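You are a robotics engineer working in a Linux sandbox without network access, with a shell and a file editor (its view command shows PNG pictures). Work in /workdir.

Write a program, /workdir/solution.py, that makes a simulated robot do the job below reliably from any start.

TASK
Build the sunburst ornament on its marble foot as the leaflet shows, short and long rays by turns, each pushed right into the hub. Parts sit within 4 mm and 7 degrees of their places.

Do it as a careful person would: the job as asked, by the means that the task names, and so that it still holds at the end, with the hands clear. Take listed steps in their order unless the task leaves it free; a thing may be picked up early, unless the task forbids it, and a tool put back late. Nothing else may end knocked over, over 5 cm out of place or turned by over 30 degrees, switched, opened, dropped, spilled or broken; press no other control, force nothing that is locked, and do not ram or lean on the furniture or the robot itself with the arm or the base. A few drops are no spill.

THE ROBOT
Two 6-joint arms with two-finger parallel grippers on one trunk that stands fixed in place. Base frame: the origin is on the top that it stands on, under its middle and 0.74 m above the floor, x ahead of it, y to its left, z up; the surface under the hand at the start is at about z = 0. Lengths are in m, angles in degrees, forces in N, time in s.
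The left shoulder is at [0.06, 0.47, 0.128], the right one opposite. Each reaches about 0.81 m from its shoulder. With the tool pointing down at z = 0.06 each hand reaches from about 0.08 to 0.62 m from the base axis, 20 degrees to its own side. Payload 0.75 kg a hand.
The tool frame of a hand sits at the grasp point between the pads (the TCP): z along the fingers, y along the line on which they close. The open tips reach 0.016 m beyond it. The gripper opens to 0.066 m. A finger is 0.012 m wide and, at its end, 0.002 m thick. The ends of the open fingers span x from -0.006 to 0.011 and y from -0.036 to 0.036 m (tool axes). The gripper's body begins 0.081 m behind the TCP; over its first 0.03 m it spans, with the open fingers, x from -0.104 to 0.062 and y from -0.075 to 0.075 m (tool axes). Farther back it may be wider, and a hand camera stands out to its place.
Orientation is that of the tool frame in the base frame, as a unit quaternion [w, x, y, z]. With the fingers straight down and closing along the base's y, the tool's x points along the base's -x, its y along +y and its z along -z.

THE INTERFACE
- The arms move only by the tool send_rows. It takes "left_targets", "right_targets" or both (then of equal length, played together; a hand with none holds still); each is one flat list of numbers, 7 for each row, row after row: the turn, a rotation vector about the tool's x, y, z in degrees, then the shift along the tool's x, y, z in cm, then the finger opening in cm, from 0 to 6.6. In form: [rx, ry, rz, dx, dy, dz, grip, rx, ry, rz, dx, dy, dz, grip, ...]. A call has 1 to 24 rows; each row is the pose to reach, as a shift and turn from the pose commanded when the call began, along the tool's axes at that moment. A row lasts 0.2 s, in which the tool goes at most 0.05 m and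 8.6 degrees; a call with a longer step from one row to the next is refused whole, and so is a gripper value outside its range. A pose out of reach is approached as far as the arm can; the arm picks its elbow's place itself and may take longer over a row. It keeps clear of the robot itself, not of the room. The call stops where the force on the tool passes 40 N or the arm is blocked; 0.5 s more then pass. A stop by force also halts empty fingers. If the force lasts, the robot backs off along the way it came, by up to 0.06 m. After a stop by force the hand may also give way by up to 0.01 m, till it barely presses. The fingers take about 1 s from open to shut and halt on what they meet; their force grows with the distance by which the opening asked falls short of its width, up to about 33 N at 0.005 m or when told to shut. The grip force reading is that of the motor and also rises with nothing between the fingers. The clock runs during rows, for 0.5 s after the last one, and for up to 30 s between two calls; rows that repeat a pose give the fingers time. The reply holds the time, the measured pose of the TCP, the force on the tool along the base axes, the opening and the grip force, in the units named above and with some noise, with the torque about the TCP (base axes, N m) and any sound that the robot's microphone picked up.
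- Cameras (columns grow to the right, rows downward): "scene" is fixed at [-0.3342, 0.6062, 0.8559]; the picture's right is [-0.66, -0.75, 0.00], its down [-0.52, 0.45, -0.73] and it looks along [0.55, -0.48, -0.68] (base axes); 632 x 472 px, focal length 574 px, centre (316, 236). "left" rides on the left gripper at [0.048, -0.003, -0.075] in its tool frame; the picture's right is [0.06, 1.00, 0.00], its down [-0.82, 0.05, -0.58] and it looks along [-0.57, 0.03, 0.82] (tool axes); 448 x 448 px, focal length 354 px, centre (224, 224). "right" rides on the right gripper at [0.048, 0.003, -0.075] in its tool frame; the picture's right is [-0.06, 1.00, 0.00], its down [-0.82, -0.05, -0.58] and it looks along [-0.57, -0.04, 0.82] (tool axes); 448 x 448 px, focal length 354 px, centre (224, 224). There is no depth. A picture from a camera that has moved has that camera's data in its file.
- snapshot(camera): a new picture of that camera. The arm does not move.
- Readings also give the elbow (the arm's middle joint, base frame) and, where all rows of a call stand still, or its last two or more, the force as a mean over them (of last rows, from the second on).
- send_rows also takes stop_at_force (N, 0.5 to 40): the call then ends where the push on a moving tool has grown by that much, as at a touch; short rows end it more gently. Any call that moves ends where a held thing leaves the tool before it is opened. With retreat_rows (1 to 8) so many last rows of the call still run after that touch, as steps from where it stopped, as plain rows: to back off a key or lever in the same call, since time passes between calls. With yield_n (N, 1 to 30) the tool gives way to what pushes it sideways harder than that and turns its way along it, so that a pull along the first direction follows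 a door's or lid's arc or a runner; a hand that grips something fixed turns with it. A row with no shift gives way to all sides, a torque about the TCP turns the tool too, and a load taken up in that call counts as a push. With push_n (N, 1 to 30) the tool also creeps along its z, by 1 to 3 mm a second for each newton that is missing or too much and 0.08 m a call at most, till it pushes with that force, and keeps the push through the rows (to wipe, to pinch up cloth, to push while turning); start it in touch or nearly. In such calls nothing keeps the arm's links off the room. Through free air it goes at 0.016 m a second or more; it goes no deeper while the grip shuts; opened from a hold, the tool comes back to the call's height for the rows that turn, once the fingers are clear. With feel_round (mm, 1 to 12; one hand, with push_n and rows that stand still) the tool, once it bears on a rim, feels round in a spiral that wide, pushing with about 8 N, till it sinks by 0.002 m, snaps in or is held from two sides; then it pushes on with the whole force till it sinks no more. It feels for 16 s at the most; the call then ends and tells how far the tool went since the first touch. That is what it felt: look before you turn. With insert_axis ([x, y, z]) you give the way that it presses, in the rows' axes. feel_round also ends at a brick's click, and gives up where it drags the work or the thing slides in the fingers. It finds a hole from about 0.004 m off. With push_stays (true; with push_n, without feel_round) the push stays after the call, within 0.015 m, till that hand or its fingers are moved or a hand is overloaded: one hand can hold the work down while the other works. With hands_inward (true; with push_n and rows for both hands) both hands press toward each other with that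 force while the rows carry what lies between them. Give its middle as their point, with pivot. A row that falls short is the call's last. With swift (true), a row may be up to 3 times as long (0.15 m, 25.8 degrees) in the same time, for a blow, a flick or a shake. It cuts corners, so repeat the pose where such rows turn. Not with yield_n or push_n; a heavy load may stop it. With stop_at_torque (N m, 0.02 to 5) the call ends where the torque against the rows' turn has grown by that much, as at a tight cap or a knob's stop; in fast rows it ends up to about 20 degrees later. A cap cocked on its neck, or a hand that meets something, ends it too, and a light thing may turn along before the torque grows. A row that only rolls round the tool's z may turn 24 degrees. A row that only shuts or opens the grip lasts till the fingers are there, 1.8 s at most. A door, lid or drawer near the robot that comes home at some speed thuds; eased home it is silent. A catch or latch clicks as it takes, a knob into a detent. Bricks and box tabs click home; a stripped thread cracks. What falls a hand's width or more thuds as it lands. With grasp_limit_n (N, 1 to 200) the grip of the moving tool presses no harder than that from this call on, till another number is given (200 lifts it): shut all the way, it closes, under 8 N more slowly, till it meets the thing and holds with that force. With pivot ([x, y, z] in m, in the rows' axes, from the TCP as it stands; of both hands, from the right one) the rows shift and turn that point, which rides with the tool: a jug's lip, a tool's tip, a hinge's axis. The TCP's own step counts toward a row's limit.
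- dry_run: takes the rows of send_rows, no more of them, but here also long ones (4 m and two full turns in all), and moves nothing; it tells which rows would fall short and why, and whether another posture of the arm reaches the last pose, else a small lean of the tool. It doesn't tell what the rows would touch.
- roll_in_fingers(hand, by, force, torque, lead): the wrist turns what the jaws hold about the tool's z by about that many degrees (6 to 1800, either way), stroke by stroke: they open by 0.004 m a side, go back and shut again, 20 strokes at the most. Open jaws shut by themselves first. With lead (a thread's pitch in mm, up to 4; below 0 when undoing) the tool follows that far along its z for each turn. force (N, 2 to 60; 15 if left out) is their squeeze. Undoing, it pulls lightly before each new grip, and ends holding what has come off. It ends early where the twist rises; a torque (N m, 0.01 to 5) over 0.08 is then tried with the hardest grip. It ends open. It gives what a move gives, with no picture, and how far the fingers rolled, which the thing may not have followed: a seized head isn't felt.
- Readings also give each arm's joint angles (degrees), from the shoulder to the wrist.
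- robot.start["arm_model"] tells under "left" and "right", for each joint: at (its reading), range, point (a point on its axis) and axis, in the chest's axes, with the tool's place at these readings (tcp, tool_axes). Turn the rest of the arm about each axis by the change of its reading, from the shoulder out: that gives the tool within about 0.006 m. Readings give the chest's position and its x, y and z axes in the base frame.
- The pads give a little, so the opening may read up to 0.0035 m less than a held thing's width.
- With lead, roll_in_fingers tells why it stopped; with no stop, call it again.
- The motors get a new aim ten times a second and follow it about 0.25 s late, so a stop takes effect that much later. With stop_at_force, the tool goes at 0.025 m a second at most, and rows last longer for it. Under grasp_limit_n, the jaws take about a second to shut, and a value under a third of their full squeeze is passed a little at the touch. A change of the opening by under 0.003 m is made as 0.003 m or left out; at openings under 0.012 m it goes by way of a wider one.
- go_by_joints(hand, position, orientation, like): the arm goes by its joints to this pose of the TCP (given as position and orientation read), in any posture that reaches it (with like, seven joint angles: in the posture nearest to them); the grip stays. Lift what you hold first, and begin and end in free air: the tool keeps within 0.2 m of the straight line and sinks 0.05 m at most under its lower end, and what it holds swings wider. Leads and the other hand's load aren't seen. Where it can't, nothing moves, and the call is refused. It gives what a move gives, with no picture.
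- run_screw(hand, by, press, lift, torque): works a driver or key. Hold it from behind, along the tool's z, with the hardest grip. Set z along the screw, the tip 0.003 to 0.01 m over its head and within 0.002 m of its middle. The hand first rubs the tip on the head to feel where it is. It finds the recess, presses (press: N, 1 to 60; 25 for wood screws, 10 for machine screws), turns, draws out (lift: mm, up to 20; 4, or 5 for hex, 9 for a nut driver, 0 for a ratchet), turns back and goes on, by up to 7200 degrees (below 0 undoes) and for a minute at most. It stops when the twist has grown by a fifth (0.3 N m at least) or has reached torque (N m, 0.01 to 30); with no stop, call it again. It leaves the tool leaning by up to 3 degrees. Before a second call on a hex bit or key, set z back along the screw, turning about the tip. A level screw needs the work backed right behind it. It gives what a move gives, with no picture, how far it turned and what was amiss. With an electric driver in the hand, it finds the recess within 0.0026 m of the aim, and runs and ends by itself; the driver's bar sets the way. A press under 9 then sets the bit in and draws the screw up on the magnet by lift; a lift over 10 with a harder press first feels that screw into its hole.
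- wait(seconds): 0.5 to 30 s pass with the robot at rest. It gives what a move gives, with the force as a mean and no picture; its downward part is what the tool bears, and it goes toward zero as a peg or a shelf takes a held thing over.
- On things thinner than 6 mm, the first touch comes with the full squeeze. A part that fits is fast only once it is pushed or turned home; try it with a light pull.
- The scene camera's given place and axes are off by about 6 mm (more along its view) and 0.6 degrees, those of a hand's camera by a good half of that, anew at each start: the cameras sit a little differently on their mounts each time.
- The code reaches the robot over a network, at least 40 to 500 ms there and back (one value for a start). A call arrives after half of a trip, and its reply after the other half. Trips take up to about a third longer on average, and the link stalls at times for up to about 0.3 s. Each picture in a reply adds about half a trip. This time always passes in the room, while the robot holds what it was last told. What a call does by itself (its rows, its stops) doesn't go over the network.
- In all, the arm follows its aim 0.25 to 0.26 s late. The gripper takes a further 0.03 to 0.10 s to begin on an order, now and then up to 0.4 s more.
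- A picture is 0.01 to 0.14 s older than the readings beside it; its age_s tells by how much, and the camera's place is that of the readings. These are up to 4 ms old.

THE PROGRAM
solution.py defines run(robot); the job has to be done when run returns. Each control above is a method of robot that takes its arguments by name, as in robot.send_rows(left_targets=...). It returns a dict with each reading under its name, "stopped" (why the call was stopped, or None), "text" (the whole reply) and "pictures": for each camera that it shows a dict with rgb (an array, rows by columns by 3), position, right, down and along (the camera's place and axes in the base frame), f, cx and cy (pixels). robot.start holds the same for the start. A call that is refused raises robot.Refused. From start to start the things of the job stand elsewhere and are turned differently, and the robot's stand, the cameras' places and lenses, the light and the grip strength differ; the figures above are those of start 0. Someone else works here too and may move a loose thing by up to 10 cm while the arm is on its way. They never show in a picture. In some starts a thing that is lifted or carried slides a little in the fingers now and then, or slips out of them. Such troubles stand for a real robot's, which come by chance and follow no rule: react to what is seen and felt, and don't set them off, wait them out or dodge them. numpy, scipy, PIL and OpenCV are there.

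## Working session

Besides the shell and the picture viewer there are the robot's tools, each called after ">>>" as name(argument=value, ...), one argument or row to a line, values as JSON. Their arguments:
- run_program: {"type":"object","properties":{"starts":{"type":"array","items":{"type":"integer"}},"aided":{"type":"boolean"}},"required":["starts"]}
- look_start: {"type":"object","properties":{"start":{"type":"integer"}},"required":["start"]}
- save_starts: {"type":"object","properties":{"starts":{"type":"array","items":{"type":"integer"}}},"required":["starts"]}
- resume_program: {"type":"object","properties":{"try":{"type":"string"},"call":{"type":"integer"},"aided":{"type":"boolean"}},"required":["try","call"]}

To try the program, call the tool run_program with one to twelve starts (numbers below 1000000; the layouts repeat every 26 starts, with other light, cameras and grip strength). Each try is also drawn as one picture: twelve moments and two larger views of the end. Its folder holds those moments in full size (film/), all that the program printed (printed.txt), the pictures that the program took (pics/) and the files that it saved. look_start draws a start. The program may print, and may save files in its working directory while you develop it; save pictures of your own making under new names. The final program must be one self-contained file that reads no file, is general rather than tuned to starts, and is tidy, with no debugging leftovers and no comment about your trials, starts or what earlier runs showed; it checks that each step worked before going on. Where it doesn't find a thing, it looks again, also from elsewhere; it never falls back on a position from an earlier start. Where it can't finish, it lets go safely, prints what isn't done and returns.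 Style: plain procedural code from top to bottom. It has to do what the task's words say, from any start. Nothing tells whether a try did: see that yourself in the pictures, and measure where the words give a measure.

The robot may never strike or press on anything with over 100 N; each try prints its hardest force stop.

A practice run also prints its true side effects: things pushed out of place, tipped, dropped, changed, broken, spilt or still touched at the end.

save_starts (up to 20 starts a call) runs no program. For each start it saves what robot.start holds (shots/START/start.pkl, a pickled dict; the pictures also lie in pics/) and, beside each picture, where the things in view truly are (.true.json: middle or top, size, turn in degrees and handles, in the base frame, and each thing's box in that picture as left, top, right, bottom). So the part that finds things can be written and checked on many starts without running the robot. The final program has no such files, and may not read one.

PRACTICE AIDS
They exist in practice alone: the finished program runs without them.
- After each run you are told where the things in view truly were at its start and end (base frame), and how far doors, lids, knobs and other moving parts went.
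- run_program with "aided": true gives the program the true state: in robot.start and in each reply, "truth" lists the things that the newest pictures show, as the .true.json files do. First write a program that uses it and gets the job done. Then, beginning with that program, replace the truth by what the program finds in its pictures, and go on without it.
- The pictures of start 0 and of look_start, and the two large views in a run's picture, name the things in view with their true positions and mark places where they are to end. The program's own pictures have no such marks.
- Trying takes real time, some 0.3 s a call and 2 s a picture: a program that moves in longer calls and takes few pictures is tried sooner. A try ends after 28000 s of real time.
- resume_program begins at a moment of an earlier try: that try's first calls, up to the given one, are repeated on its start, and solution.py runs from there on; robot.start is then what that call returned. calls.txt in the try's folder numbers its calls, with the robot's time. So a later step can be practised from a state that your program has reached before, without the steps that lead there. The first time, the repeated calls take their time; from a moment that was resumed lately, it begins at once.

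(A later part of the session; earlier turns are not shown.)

View /workdir/tmp/ov0.png

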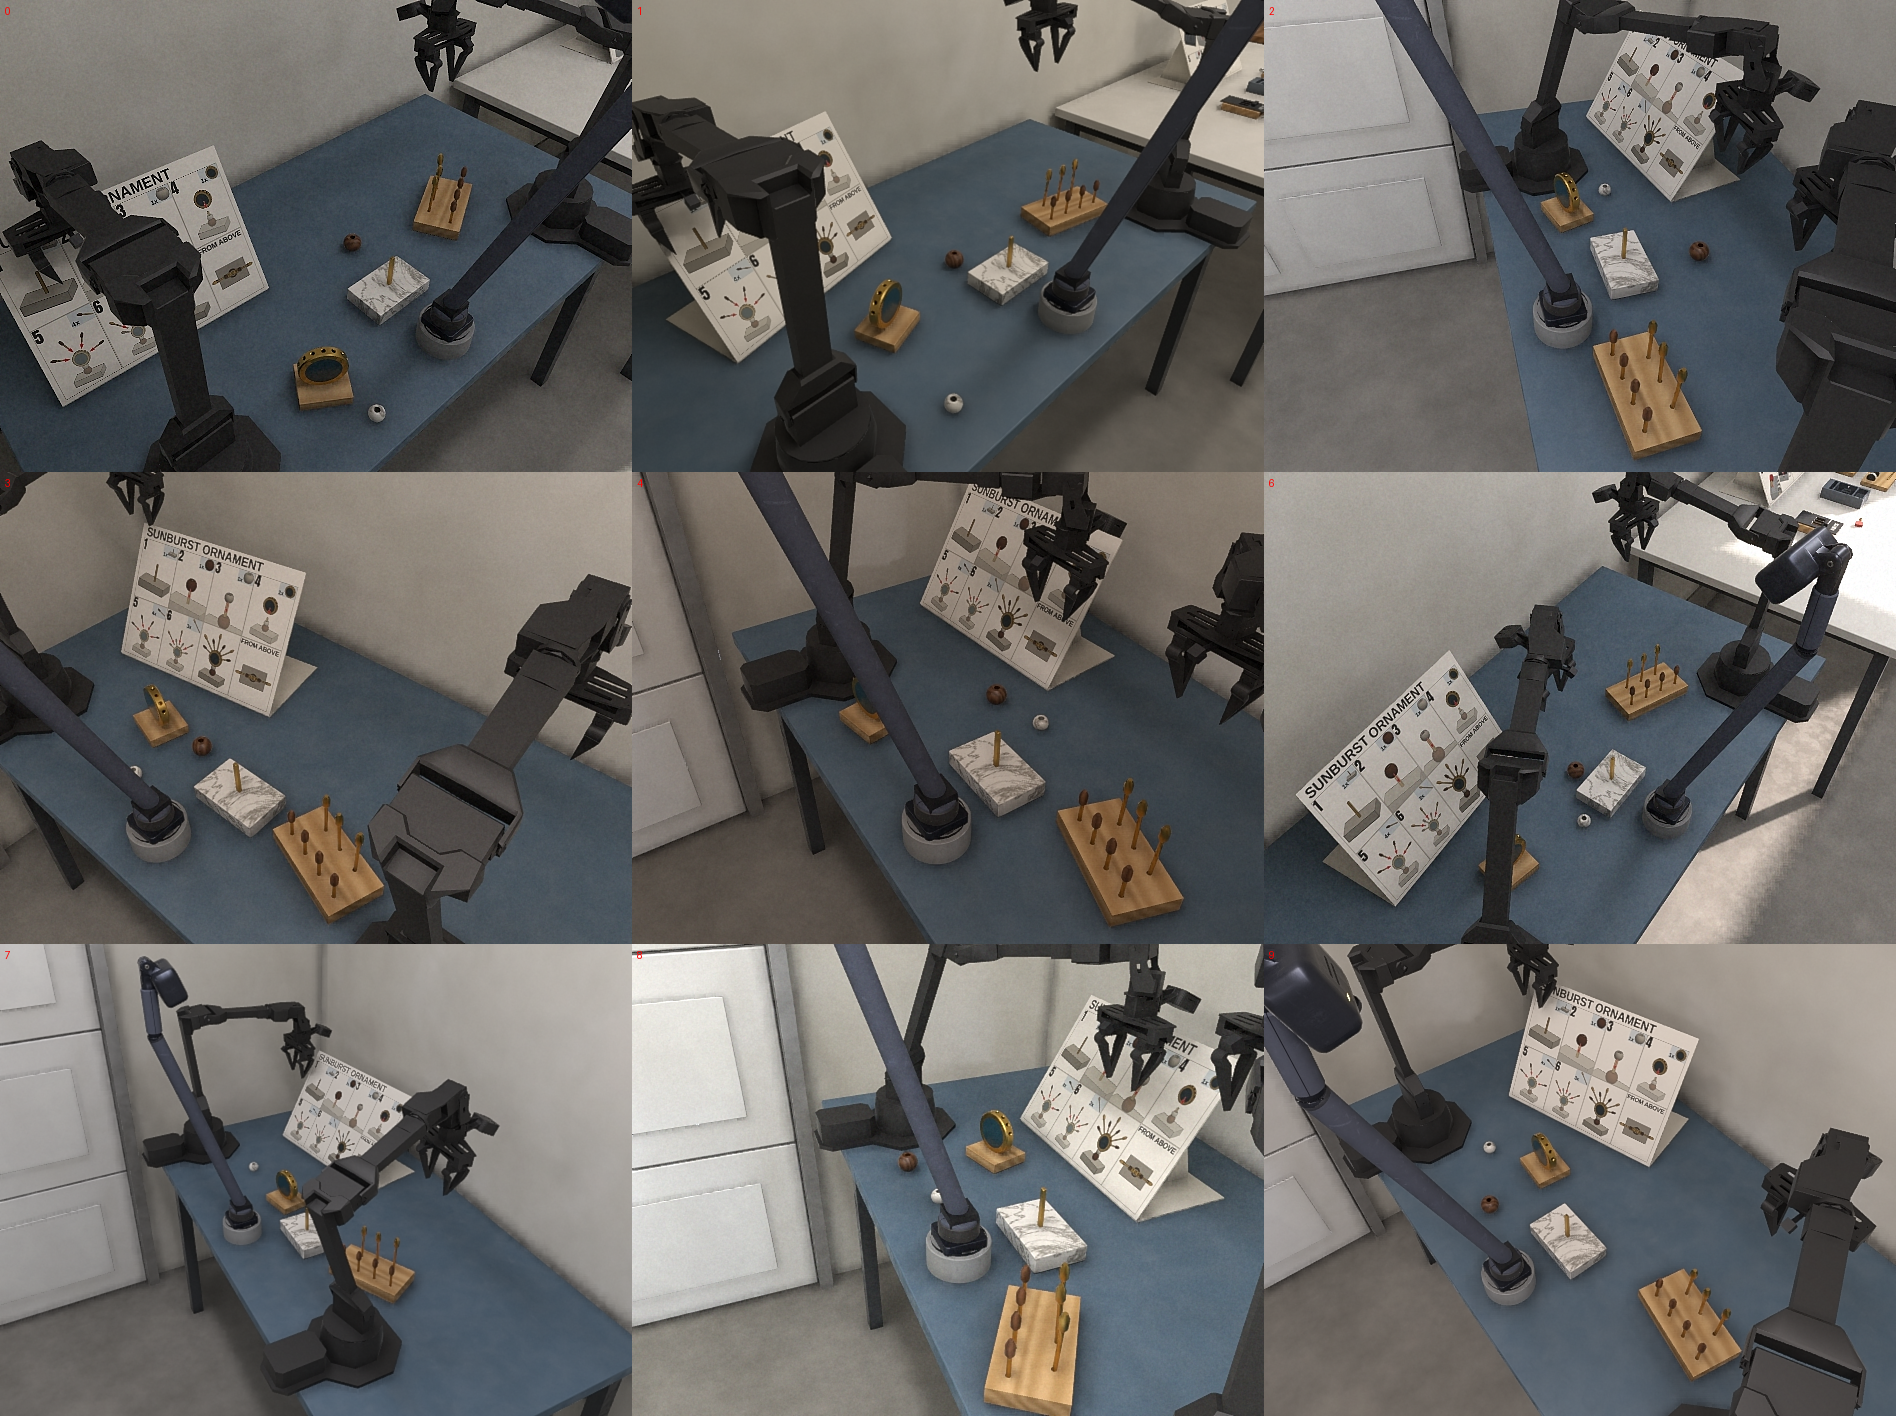

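View /workdir/tmp/ov1.png

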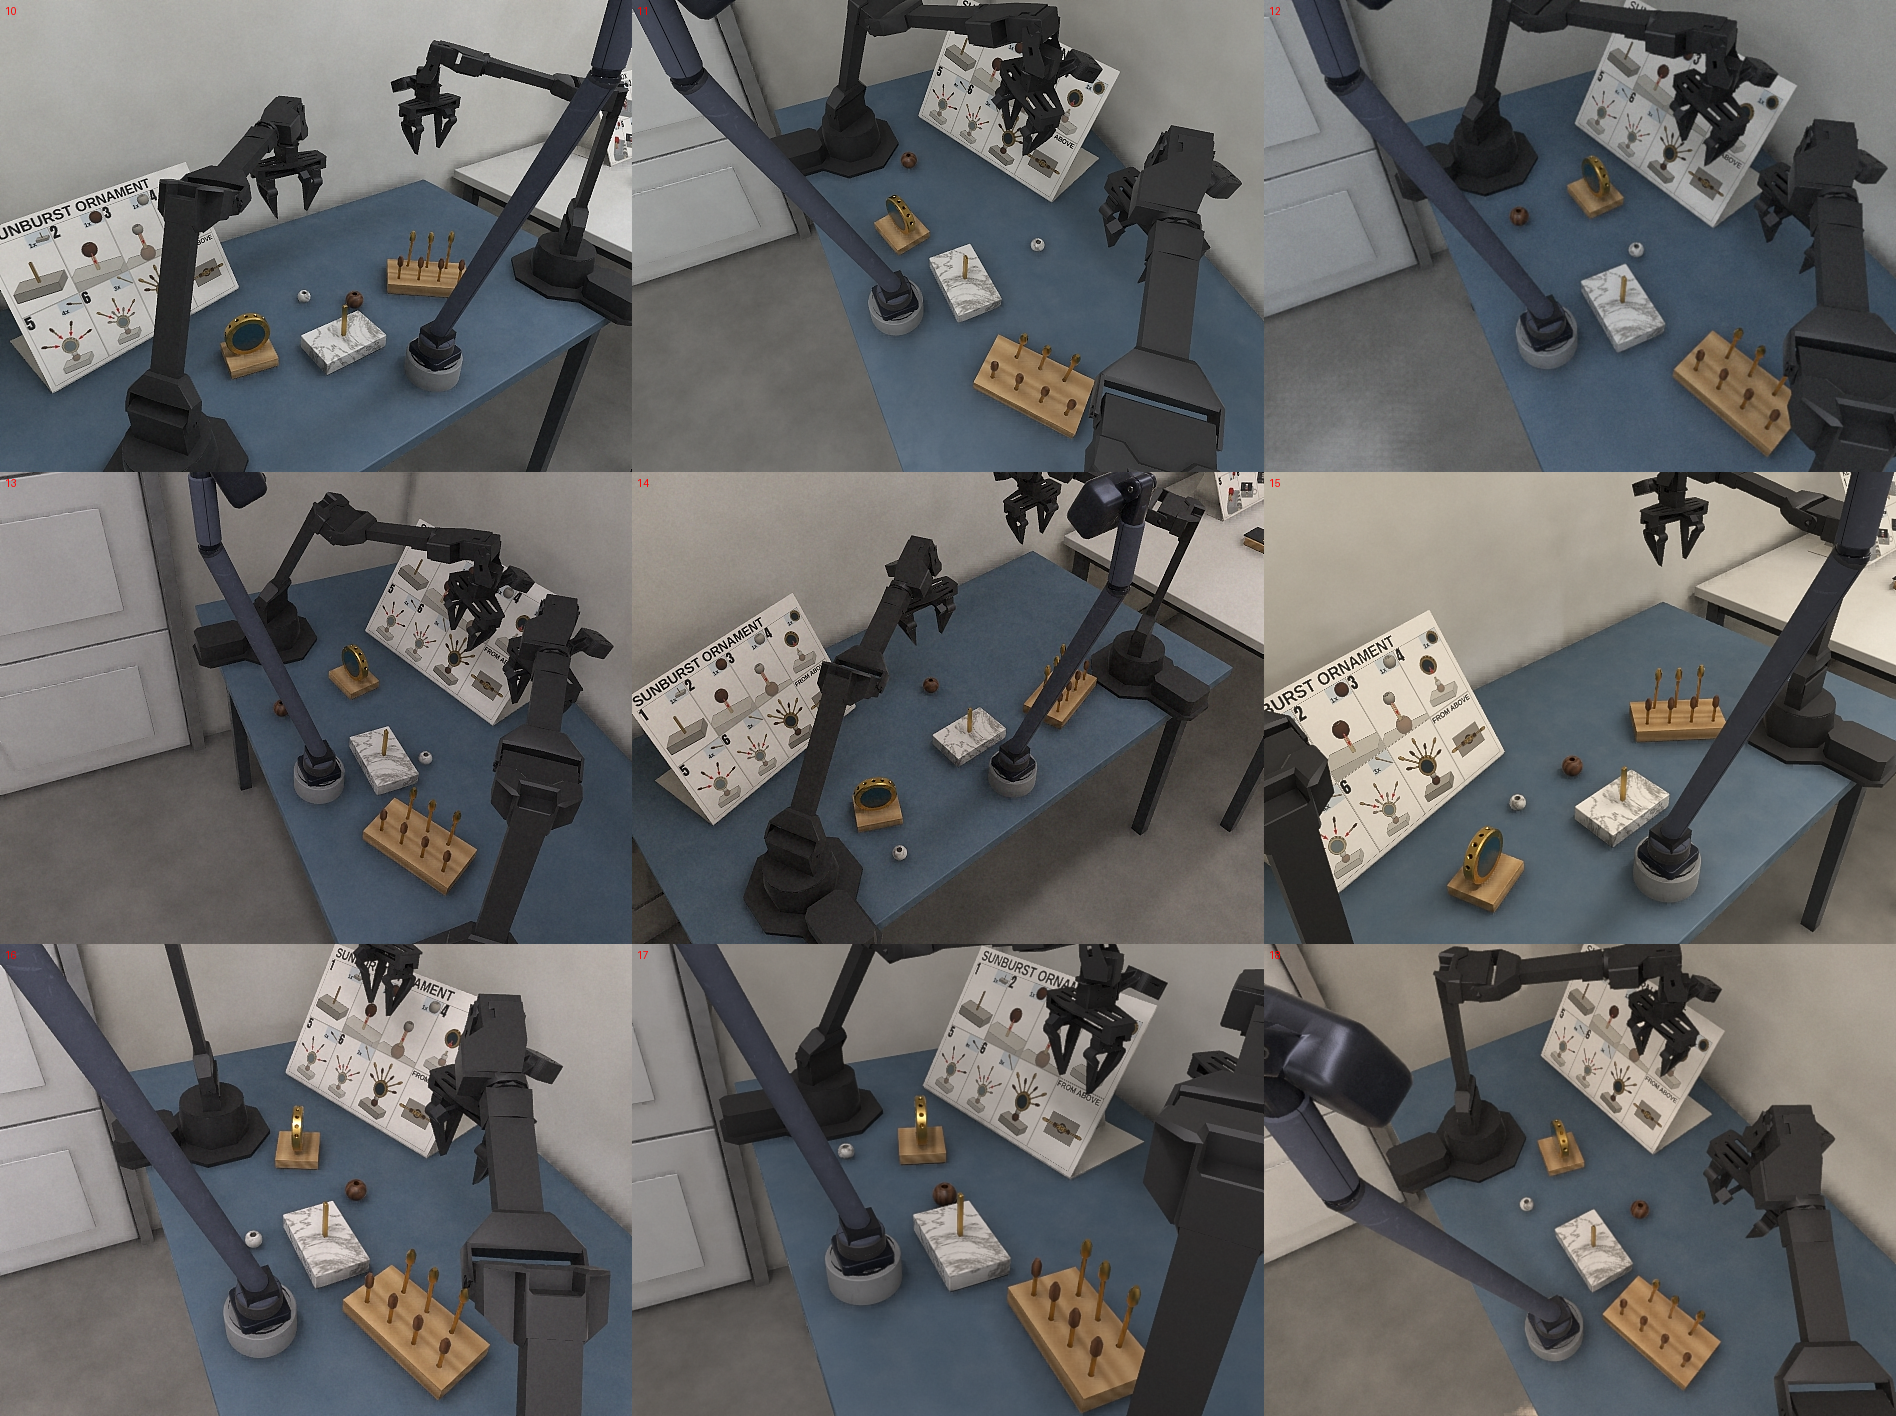

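View /workdir/tmp/ov2.png

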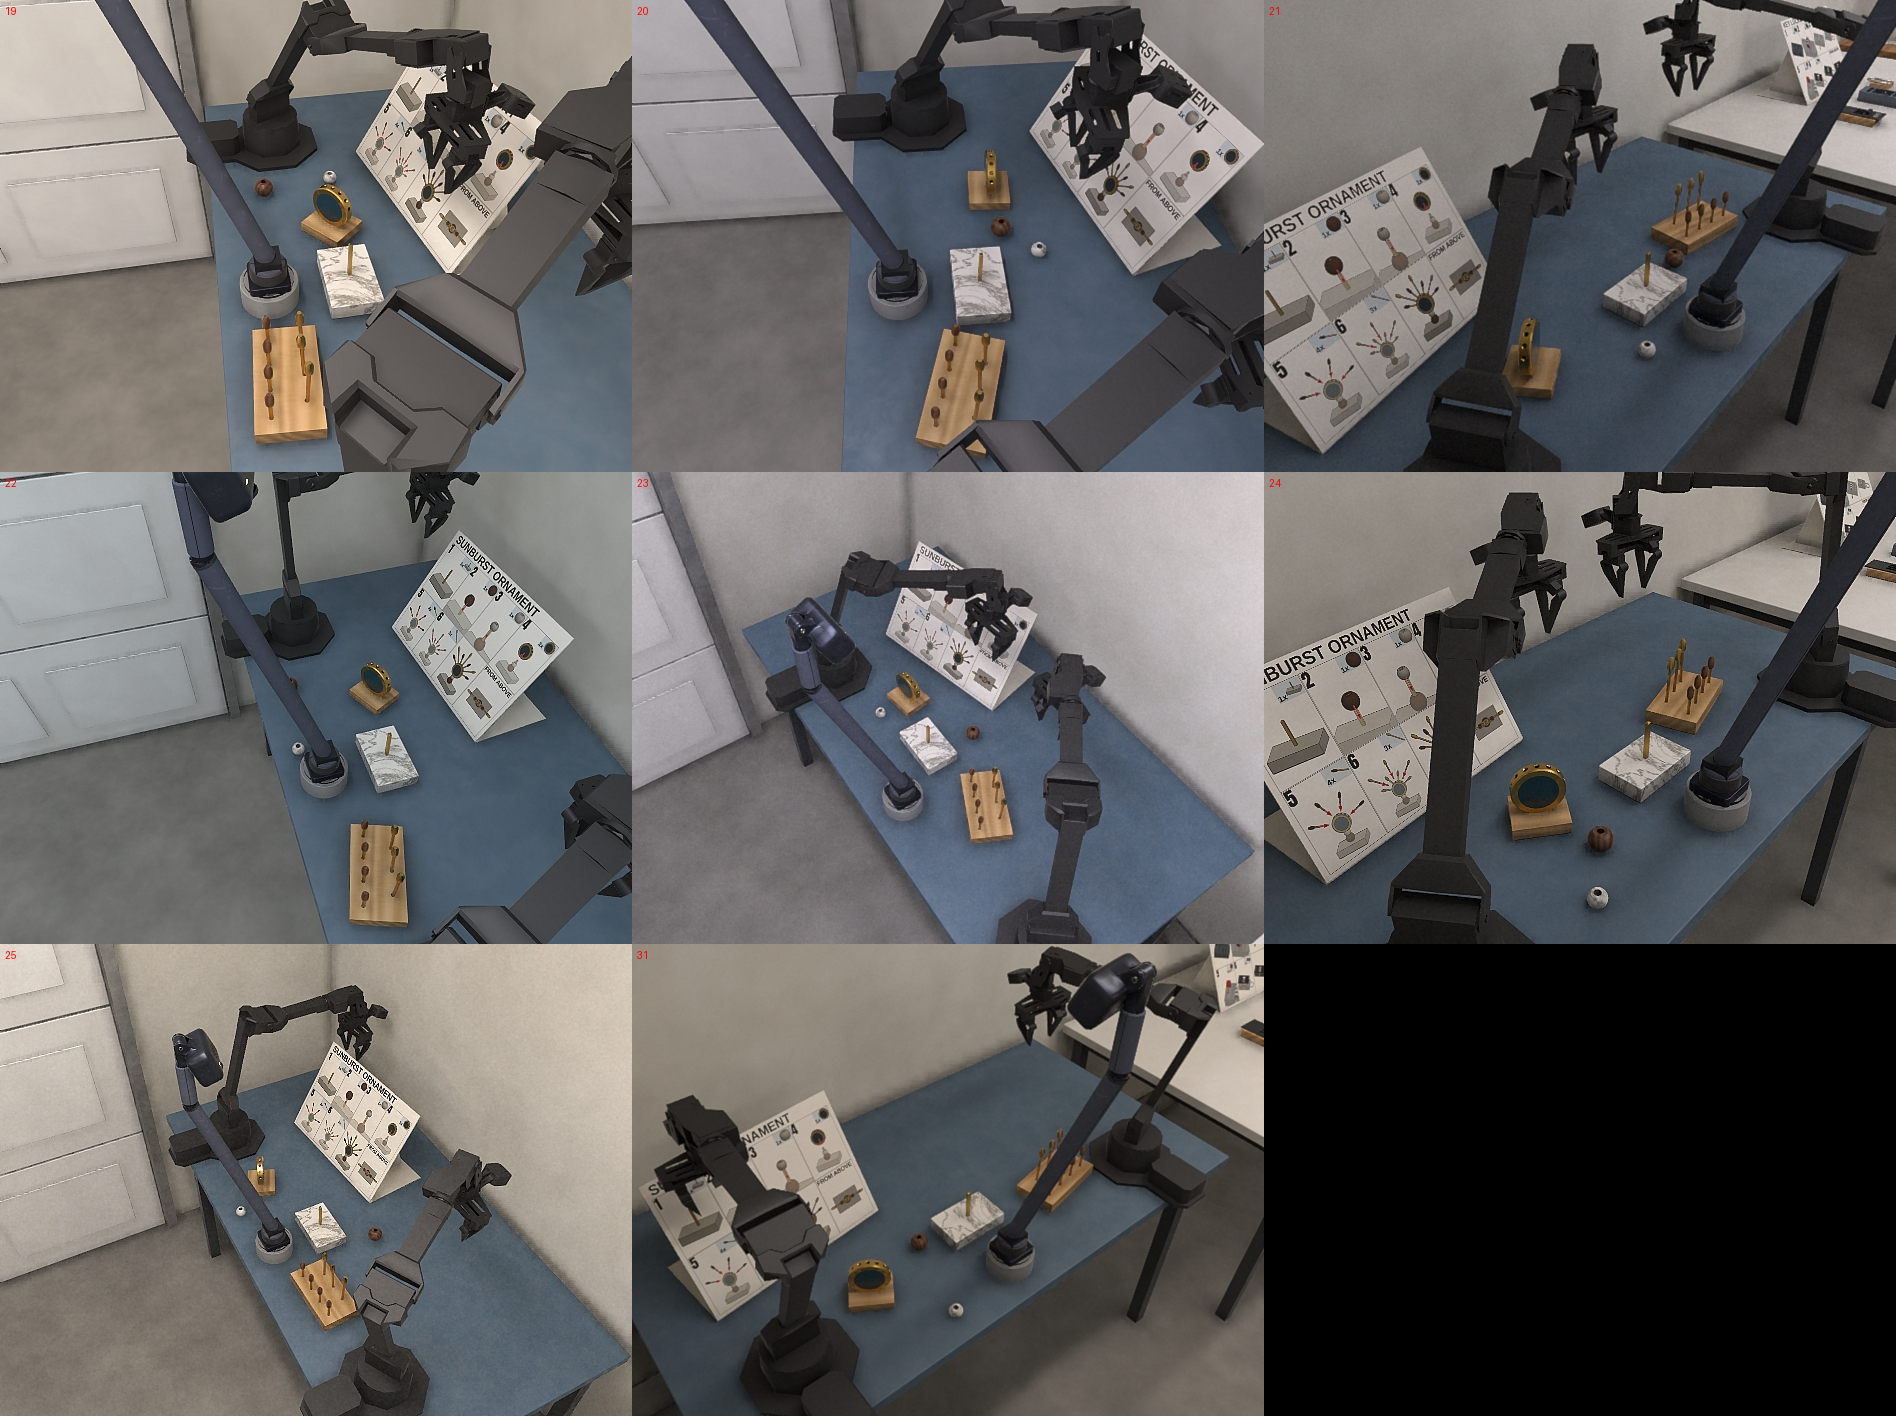

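```bash
cd /workdir; cat > tmp/lib0.py <<'E'
import numpy as np, pickle, time
from scipy.spatial.transform import Rotation as Rot
np.set_printoptions(precision=4, suppress=True, linewidth=160)
class S: pass
def pose(r,h):
    q=r[h+'_orientation']
    return np.array(r[h+'_position'],float), Rot.from_quat([q[1],q[2],q[3],q[0]]).as_matrix()
def init(robot):
    S.robot=robot; S.r=robot.start; S.cmd={h:pose(S.r,h) for h in('left','right')}; S.g={'left':6.6,'right':6.6}; S.log=[]
def rows_to(h,p,R,g=None,step=0.03,ang=7.0,hold=0):
    p0,R0=S.cmd[h]; g=S.g[h] if g is None else g
    d=R0.T@(np.array(p)-p0); w=Rot.from_matrix(R0.T@R).as_rotvec()
    n=max(1,int(np.ceil(max(np.linalg.norm(d)/step,np.degrees(np.linalg.norm(w))/ang))))
    return n,d,w,g
def move(h,p,R=None,g=None,step=0.03,ang=7.0,hold=1,**kw):
    R=S.cmd[h][1] if R is None else R
    while True:
        n,d,w,g=rows_to(h,p,R,g,step,ang)
        m=min(n,22); rows=[]
        for k in list(range(1,m+1))+[m]*hold:
            rows+=list(np.degrees(w)*k/n)+list(100*d*k/n)+[g]
        S.r=S.robot.send_rows(**{h+'_targets':[float(x) for x in rows]},**kw)
        p0,R0=S.cmd[h]; S.cmd[h]=(p0+R0@d*m/n,R0@Rot.from_rotvec(w*m/n).as_matrix()); S.g[h]=g
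        if S.r['stopped']: print('STOP',S.r['stopped'])
        if m==n or S.r['stopped']: return S.r
def frame(z,x):
    z=np.array(z,float); z/=np.linalg.norm(z); x=np.array(x,float); x=x-z*(x@z); x/=np.linalg.norm(x)
    return np.stack([x,np.cross(z,x),z],1)
CAM={'left':np.array([0.048,-0.003,-0.075]),'right':np.array([0.048,0.003,-0.075])}
def look(h,cam,target,xdir):
    a=np.array(target,float)-cam; F=frame(a,xdir)
    R=F@Rot.from_euler('y',34.8,degrees=True).as_matrix()
    return np.array(cam)-R@CAM[h],R
def snap(c,tag=''):
    r=S.robot.snapshot(camera=c); S.log.append((tag,c,dict(r))); return r
def save():
    pickle.dump(S.log,open('log.pkl','wb'))
def err(h):
    p,R=pose(S.r,h); p0,R0=S.cmd[h]
    return (p-p0)*1000,np.degrees(Rot.from_matrix(R@R0.T).as_rotvec())
E
cat > tmp/e1.py <<'E'
def run(robot):
    init(robot)
    T={t['name']:t for t in robot.start['truth']} if isinstance(robot.start['truth'],list) else robot.start['truth']
    print(robot.start['truth'])
    t0=time.time()
    r=move('left',[0.33,0.47,0.32]); print(r['text'],r.keys(),r['pictures'].keys(),time.time()-t0); print(err('left'))
    p,R=look('left',np.array([0.13,0.36,0.34]),[0.41,0.36,0.13],[-1,0,-1])
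    r=move('left',p,R); print(r['text'],time.time()-t0); print(err('left'))
    r=snap('left','leaf'); print(r['text'],time.time()-t0, r.keys())
    p,R=look('left',np.array([0.2,0.28,0.27]),[0.41,0.27,0.13],[-1,0,-1])
    r=move('left',p,R); print(err('left')); snap('left','leaf')
    p,R=look('left',np.array([0.2,0.46,0.27]),[0.41,0.47,0.13],[-1,0,-1])
    r=move('left',p,R); print(err('left')); snap('left','leaf')
    save()
E
cat tmp/lib0.py tmp/e1.py > solution.py
```

```text
(no output)
```

>>> run_program(
  starts=[0],
  aided=true,
)

```text
start 0: the program ran to its end; ended at 9 s after 7 calls; force stops 0; side effects: none; picture: runs/004_start0/film.png
truly, at the start (base frame, m): large bead middle [0.284, -0.04, 0.016], turned -83.0 degrees; small bead middle [-0.032, 0.208, 0.011], turned -84.0 degrees; round hub middle [0.067, 0.238, 0.064], turned -122.0 degrees; short ray middle [0.181, -0.237, 0.049], turned -61.0 degrees; long ray middle [0.237, -0.234, 0.066], turned -61.0 degrees; short ray middle [0.202, -0.276, 0.049], turned -61.0 degrees; long ray middle [0.256, -0.271, 0.066], turned -61.0 degrees; short ray middle [0.223, -0.315, 0.049], turned -61.0 degrees; long ray middle [0.281, -0.309, 0.066], turned -61.0 degrees; short ray middle [0.244, -0.353, 0.049], turned -61.0 degrees; leaflet middle [0.409, 0.375, 0.133], turned -92.0 degrees; ray holder middle [0.235, -0.283, 0.014], turned -61.0 degrees; marble foot middle [0.14, 0.0, 0.053], turned -90.0 degrees; hub holder middle [0.067, 0.238, 0.019], turned -122.0 degrees
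truly, at the end (base frame, m): large bead middle [0.284, -0.04, 0.016], turned -83.0 degrees; small bead middle [-0.032, 0.208, 0.011], turned -84.0 degrees; round hub middle [0.067, 0.238, 0.064], turned -122.0 degrees; short ray middle [0.181, -0.237, 0.049], turned -61.0 degrees; long ray middle [0.237, -0.234, 0.066], turned -61.0 degrees; short ray middle [0.202, -0.276, 0.049], turned -61.0 degrees; long ray middle [0.256, -0.271, 0.066], turned -61.0 degrees; short ray middle [0.223, -0.315, 0.049], turned -61.0 degrees; long ray middle [0.281, -0.309, 0.066], turned -61.0 degrees; short ray middle [0.244, -0.353, 0.049], turned -61.0 degrees; leaflet middle [0.409, 0.375, 0.133], turned -92.0 degrees; ray holder middle [0.235, -0.283, 0.014], turned -61.0 degrees; hub holder middle [0.067, 0.238, 0.019], turned -122.0 degrees; marble foot middle [0.14, 0.0, 0.053], turned -90.0 degrees
 0.038]}]
t: 1.9
left_position: [0.3314, 0.4696, 0.3147]
left_orientation: [-0.016, 0.002, 1.0, 0.001]
left_contact_force: [2.2, -0.1, -5.9]
left_wrist_torque: [-0.03, -0.35, -0.04]
left_gripper_width: 0.0659
left_finger_force: 0.0
left_joint angles: [0.1, -13.3, 0.0, 87.7, -0.1, 107.4, -0.1]
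left_elbow: [0.049, 0.47, 0.4341]
right_position: [0.3036, -0.2869, 0.3058]
right_orientation: [-0.004, -0.002, 1.0, -0.003]
right_contact_force: [1.5, 1.6, 3.5]
right_wrist_torque: [-0.29, 0.23, -0.06]
right_gripper_width: 0.0659
right_finger_force: 0.0
right_joint angles: [36.9, -8.3, 0.0, 84.3, 0.1, 104.6, 36.6]
right_elbow: [0.0731, -0.46, 0.4331]
left joints allow a turn about the tool's z of: [170.0, -170.0]
chest position: [0.0002, 0.0001, 0.128]
chest axes: [[1.0, 0.0, 0.0], [0.0, 1.0, 0.0], [0.0, 0.0, 1.0]] dict_keys(['stopped', 'text', 't', 'left_position', 'left_orientation', 'left_contact_force', 'left_wrist_torque', 'left_gripper_width', 'left_finger_force', 'left_joint angles', 'left_elbow', 'right_position', 'right_orientation', 'right_contact_force', 'right_wrist_torque', 'right_gripper_width', 'right_finger_force', 'right_joint angles', 'right_elbow', "left joints allow a turn about the tool's z of", 'chest position', 'chest axes', 'truth', 'pictures']) dict_keys([]) 2.3181936740875244
(array([ 1.4, -0.4, -5.3]), array([0.0021, 1.0312, 0.001 ]))
t: 3.9
left_position: [0.1976, 0.3637, 0.2838]
left_orientation: [0.163, -0.001, 0.987, 0.0]
left_contact_force: [3.8, -3.0, 6.0]
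left_wrist_torque: [0.11, 0.13, 0.0]
left_gripper_width: 0.0659
left_finger_force: 0.1
left_joint angles: [55.2, -42.5, 0.0, 116.3, -15.3, 95.2, 52.4]
left_elbow: [-0.03, 0.5998, 0.3888]
right_position: [0.3037, -0.2869, 0.3057]
right_orientation: [-0.004, -0.002, 1.0, -0.003]
right_contact_force: [1.4, 2.5, 2.6]
right_wrist_torque: [-0.27, 0.21, -0.02]
right_gripper_width: 0.0659
right_finger_force: 0.0
right_joint angles: [36.8, -8.3, 0.0, 84.4, 0.1, 104.6, 36.6]
right_elbow: [0.0731, -0.46, 0.4331]
left joints allow a turn about the tool's z of: [220.0, -120.0]
chest position: [0.0002, 0.0001, 0.128]
chest axes: [[1.0, 0.0, 0.0], [0.0, 1.0, 0.0], [0.0, 0.0, 1.0]] 4.413936614990234
(array([-1.5513,  0.7   , -0.1011]), array([-0.0182, -0.4251,  0.1131]))
taken 5.388166189193726 dict_keys(['stopped', 'text', 'taken', 'truth', 'pictures'])
(array([-3.7835,  1.452 , -0.577 ]), array([ 0.9893, -0.1874,  0.1166]))
(array([-0.7122, -1.7471,  0.0517]), array([ 0.1422, -0.5335,  0.0927]))
```

```bash
cd /workdir; ls -R runs/004_start0 | head -40; cat runs/004_start0/calls.txt | cut -c1-200; cat > tmp/mont.py <<'E'
import sys
from PIL import Image,ImageDraw
def mont(fs,out,cols=3,scale=1,rot=False):
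    ims=[Image.open(f).convert('RGB') if isinstance(f,str) else Image.fromarray(f) for f in fs]
    if rot: ims=[i.rotate(180) for i in ims]
    ims=[i.resize((int(i.width*scale),int(i.height*scale)),Image.BICUBIC) for i in ims]
    w=max(i.width for i in ims);h=max(i.height for i in ims)
    cols=min(cols,len(ims))
    W=Image.new('RGB',(w*cols,h*((len(ims)+cols-1)//cols)))
    for k,i in enumerate(ims):
        ImageDraw.Draw(i).text((3,3),str(k),fill=(255,0,0)); W.paste(i,(w*(k%cols),h*(k//cols)))
    W.save(out)
if __name__=='__main__':
    mont(sys.argv[4:],'tmp/m.png',int(sys.argv[1]),float(sys.argv[2]),int(sys.argv[3]))
E
python3 tmp/mont.py 3 1.4 1 $(ls runs/004_start0/pics/*left.png | tail -3)
```

```text
runs/004_start0:
calls.txt
film
film.png
log.pkl
pics
printed.txt
solution.py

runs/004_start0/film:
00_0s.png
01_0s.png
02_0s.png
03_6s.png
04_6s.png
05_6s.png
06_6s.png
07_6s.png
08_6s.png
09_9s.png
10_9s.png
11_9s.png

runs/004_start0/pics:
000_left.json
000_left.png
000_right.json
000_right.png
000_scene.json
000_scene.png
003_left.json
003_left.png
006_left.json
006_left.png
008_left.json
008_left.png
1 1.9 s send_rows
2 3.9 s send_rows
3 4.0 s snapshot
4 6.0 s send_rows
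5 6.1 s snapshot
6 8.4 s send_rows
7 8.6 s snapshot
```

View /workdir/tmp/m.png

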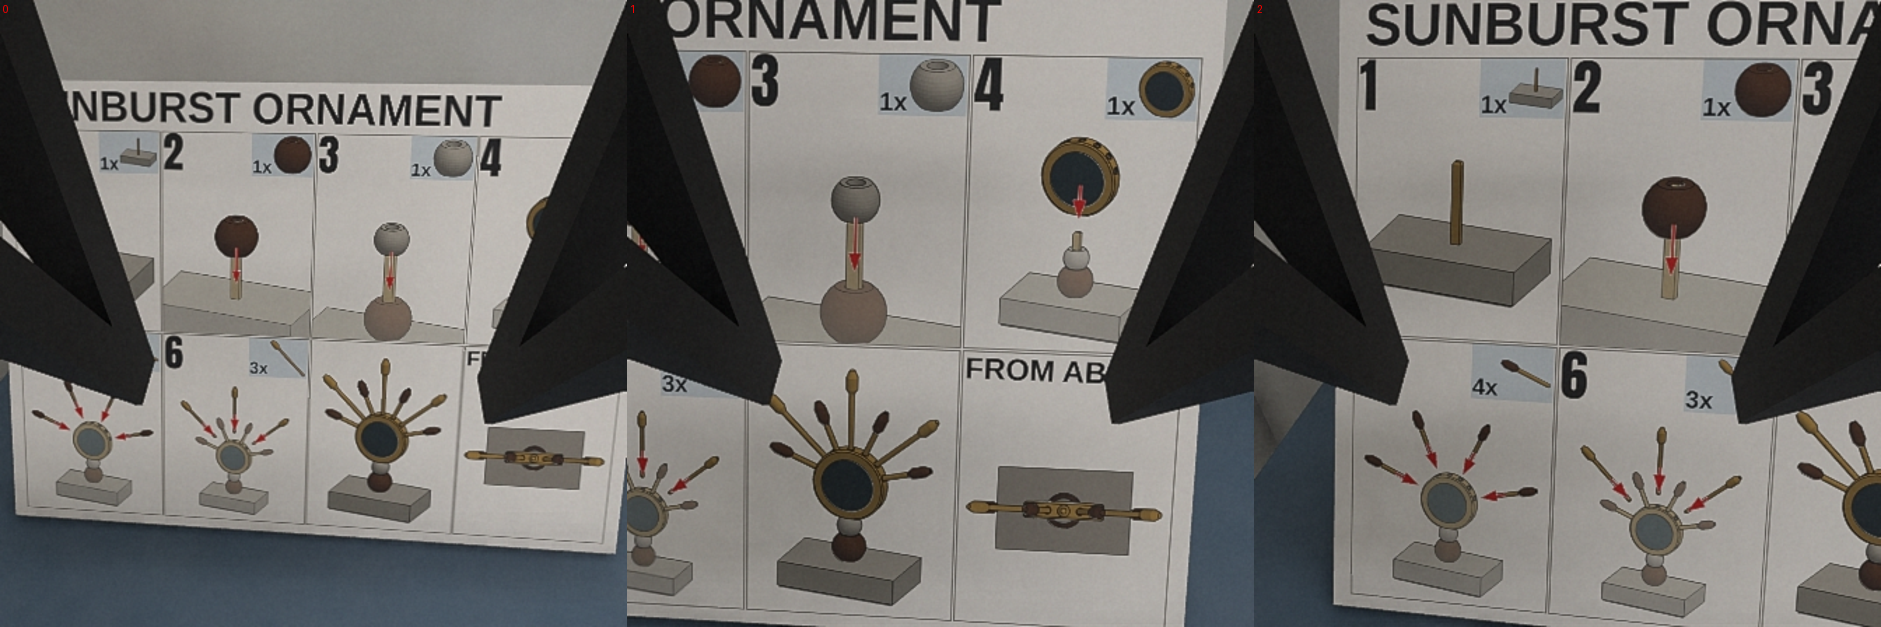

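```bash
cd /workdir; cat > tmp/e2.py <<'E'
def view(h,cam,tg,xd,tag):
    p,R=look(h,np.array(cam,float),tg,xd); r=move(h,p,R,hold=2); S.log.append(('move',h,dict(r))); print(tag,p,err(h)); snap(h,tag)
def run(robot):
    init(robot)
    move('left',[0.33,0.47,0.32]); move('left',[0.2,0.3,0.25])
    hub=np.array([0.067,0.238,0.064])
    view('left',hub+[0,0,0.17],hub,[0,1,0],'hubtop') if 0 else None
    view('left',hub+[0,0.0,0.17],hub,[-1,0,0],'hubtop')
    n=np.array([np.cos(np.radians(-32)),np.sin(np.radians(-32)),0]); u=np.array([n[1],-n[0],0])
    view('left',hub-0.13*n+[0,0,0.10],hub,[0,0,-1],'hubface')
    move('left',[0.1,0.2,0.2])
    view('left',hub-0.11*u+[0,0,0.11],hub,[0,0,-1],'hubedge')
    move('left',[0.1,0.2,0.2])
    post=np.array([0.14,0,0.09])
    view('left',post+[0,0.09,0.09],post,[0,0,-1],'post')
    view('left',post+[0,0.0,0.14],post,[0,1,0],'posttop')
    move('left',[0.1,0.2,0.2])
    b=np.array([-0.032,0.208,0.011])
    view('left',b+[0.0,0.05,0.115],b,[0,0,-1],'sbead')
    move('left',[0.1,0.25,0.25])
    b=np.array([0.284,-0.04,0.016])
    view('right',b+[-0.02,-0.06,0.11],b,[0,0,-1],'lbead')
    move('right',[0.3,-0.1,0.25])
    ry=np.array([0.235,-0.283,0.06])
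    view('right',ry+[-0.13,-0.07,0.13],ry,[0,0,-1],'rays')
    view('right',ry+[0,0,0.2],ry,[-1,0,0],'raystop')
    save()
E
cat tmp/lib0.py tmp/e2.py > solution.py
```

```text
(no output)
```

>>> run_program(
  starts=[0],
  aided=true,
)

```text
start 0: the program ran to its end; ended at 40 s after 25 calls; force stops 1, the hardest at 40 N; side effects: sunburst stand tipped; picture: runs/005_start0/film.png
truly, at the start (base frame, m): large bead middle [0.284, -0.04, 0.016], turned -83.0 degrees; small bead middle [-0.032, 0.208, 0.011], turned -84.0 degrees; round hub middle [0.067, 0.238, 0.064], turned -122.0 degrees; short ray middle [0.181, -0.237, 0.049], turned -61.0 degrees; long ray middle [0.237, -0.234, 0.066], turned -61.0 degrees; short ray middle [0.202, -0.276, 0.049], turned -61.0 degrees; long ray middle [0.256, -0.271, 0.066], turned -61.0 degrees; short ray middle [0.223, -0.315, 0.049], turned -61.0 degrees; long ray middle [0.281, -0.309, 0.066], turned -61.0 degrees; short ray middle [0.244, -0.353, 0.049], turned -61.0 degrees; leaflet middle [0.409, 0.375, 0.133], turned -92.0 degrees; ray holder middle [0.235, -0.283, 0.014], turned -61.0 degrees; marble foot middle [0.14, 0.0, 0.053], turned -90.0 degrees; hub holder middle [0.067, 0.238, 0.019], turned -122.0 degrees
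truly, at the end (base frame, m): large bead middle [0.28, -0.036, 0.016], turned -83.0 degrees; small bead middle [-0.032, 0.207, 0.011], turned -86.0 degrees; round hub middle [0.014, 0.236, 0.009], turned -72.0 degrees; short ray middle [0.181, -0.237, 0.049], turned -61.0 degrees; long ray middle [0.237, -0.234, 0.066], turned -61.0 degrees; short ray middle [0.202, -0.276, 0.049], turned -61.0 degrees; long ray middle [0.256, -0.271, 0.066], turned -61.0 degrees; short ray middle [0.223, -0.315, 0.049], turned -61.0 degrees; long ray middle [0.281, -0.309, 0.066], turned -61.0 degrees; short ray middle [0.244, -0.353, 0.049], turned -61.0 degrees; ray holder middle [0.235, -0.283, 0.014], turned -61.0 degrees; hub holder middle [0.09, 0.263, 0.018], turned -44.0 degrees; leaflet middle [0.409, 0.375, 0.133], turned -92.0 degrees; marble foot middle [0.14, 0.0, 0.053], turned -90.0 degrees
hubtop [0.0636 0.241  0.145 ] (array([ 2.8884,  1.    , -0.1196]), array([ 0.1436, -1.3357,  0.0751]))
hubface [0.0164 0.2732 0.1071] (array([ 34.6973, -22.1543,  22.738 ]), array([10.5815, 34.2411, 20.9246]))
hubedge [0.0958 0.2784 0.1087] (array([ 16.3369,   6.7307, -14.7854]), array([10.0411, 34.0231, 20.6268]))
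STOP stopped in row 8 (left hand): the force on the tool passed its limit at 40 N (the readings are from after the stop); the commanded pose is now the measured one
post [0.143  0.0295 0.1147] (array([ 74.4   ,  67.0227, -83.5854]), array([11.3129, 36.0045, 21.6925]))
posttop [0.143  0.0034 0.141 ] (array([ 93.5   ,  73.5116, -97.7196]), array([ 3.3141, 34.0193, 24.2114]))
sbead [-0.029   0.2256  0.043 ] (array([ 33.9   , -15.0285,  55.1523]), array([ 7.4941, 34.3669, 22.9693]))
lbead [ 0.2799 -0.0617  0.0472] (array([ 0.4576, -1.9405, -0.672 ]), array([-0.6218, -0.1325, -0.2892]))
rays [ 0.1633 -0.325   0.1287] (array([ 1.6485,  2.1411, -2.0562]), array([-0.1185, -0.1646, -0.1104]))
raystop [ 0.2316 -0.286   0.171 ] (array([-2.5116, -0.1   , -0.5196]), array([ 0.1779, -0.2492,  0.1844]))
```

```bash
cd /workdir; python3 -c "
import pickle
L=pickle.load(open('runs/005_start0/log.pkl','rb'))
print(L[2][2]['text'][:900])
"; python3 tmp/mont.py 3 1.2 1 $(ls runs/005_start0/pics/*.png | tail -9)
```

```text
t: 8.4
left_position: [0.0511, 0.251, 0.1298]
left_orientation: [-0.157, 0.086, 0.984, -0.007]
left_contact_force: [2.7, -9.0, 2.4]
left_wrist_torque: [0.3, 0.19, -0.09]
left_gripper_width: 0.0659
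left_finger_force: 0.0
left_joint angles: [76.5, -20.8, 0.0, 132.3, 18.1, 74.4, 60.7]
left_elbow: [0.0481, 0.52, 0.43]
left hand out of reach, approached as far as the arm can: row 4 (row 4: the arm would meet the robot's body; short by 0.009 m and 8.0 degrees)
right_position: [0.3037, -0.2869, 0.3055]
right_orientation: [-0.004, -0.002, 1.0, -0.003]
right_contact_force: [1.6, 0.6, 1.5]
right_wrist_torque: [-0.18, 0.13, -0.05]
right_gripper_width: 0.0659
right_finger_force: 0.1
right_joint angles: [36.8, -8.3, 0.0, 84.4, 0.1, 104.5, 36.6]
right_elbow: [0.073, -0.461, 0.4329]
left joints allow a turn about the tool's z of: [230.0, -110.0]
chest position: [0.0002, 0.0001, 0.128]
chest axes: [[1.0
```

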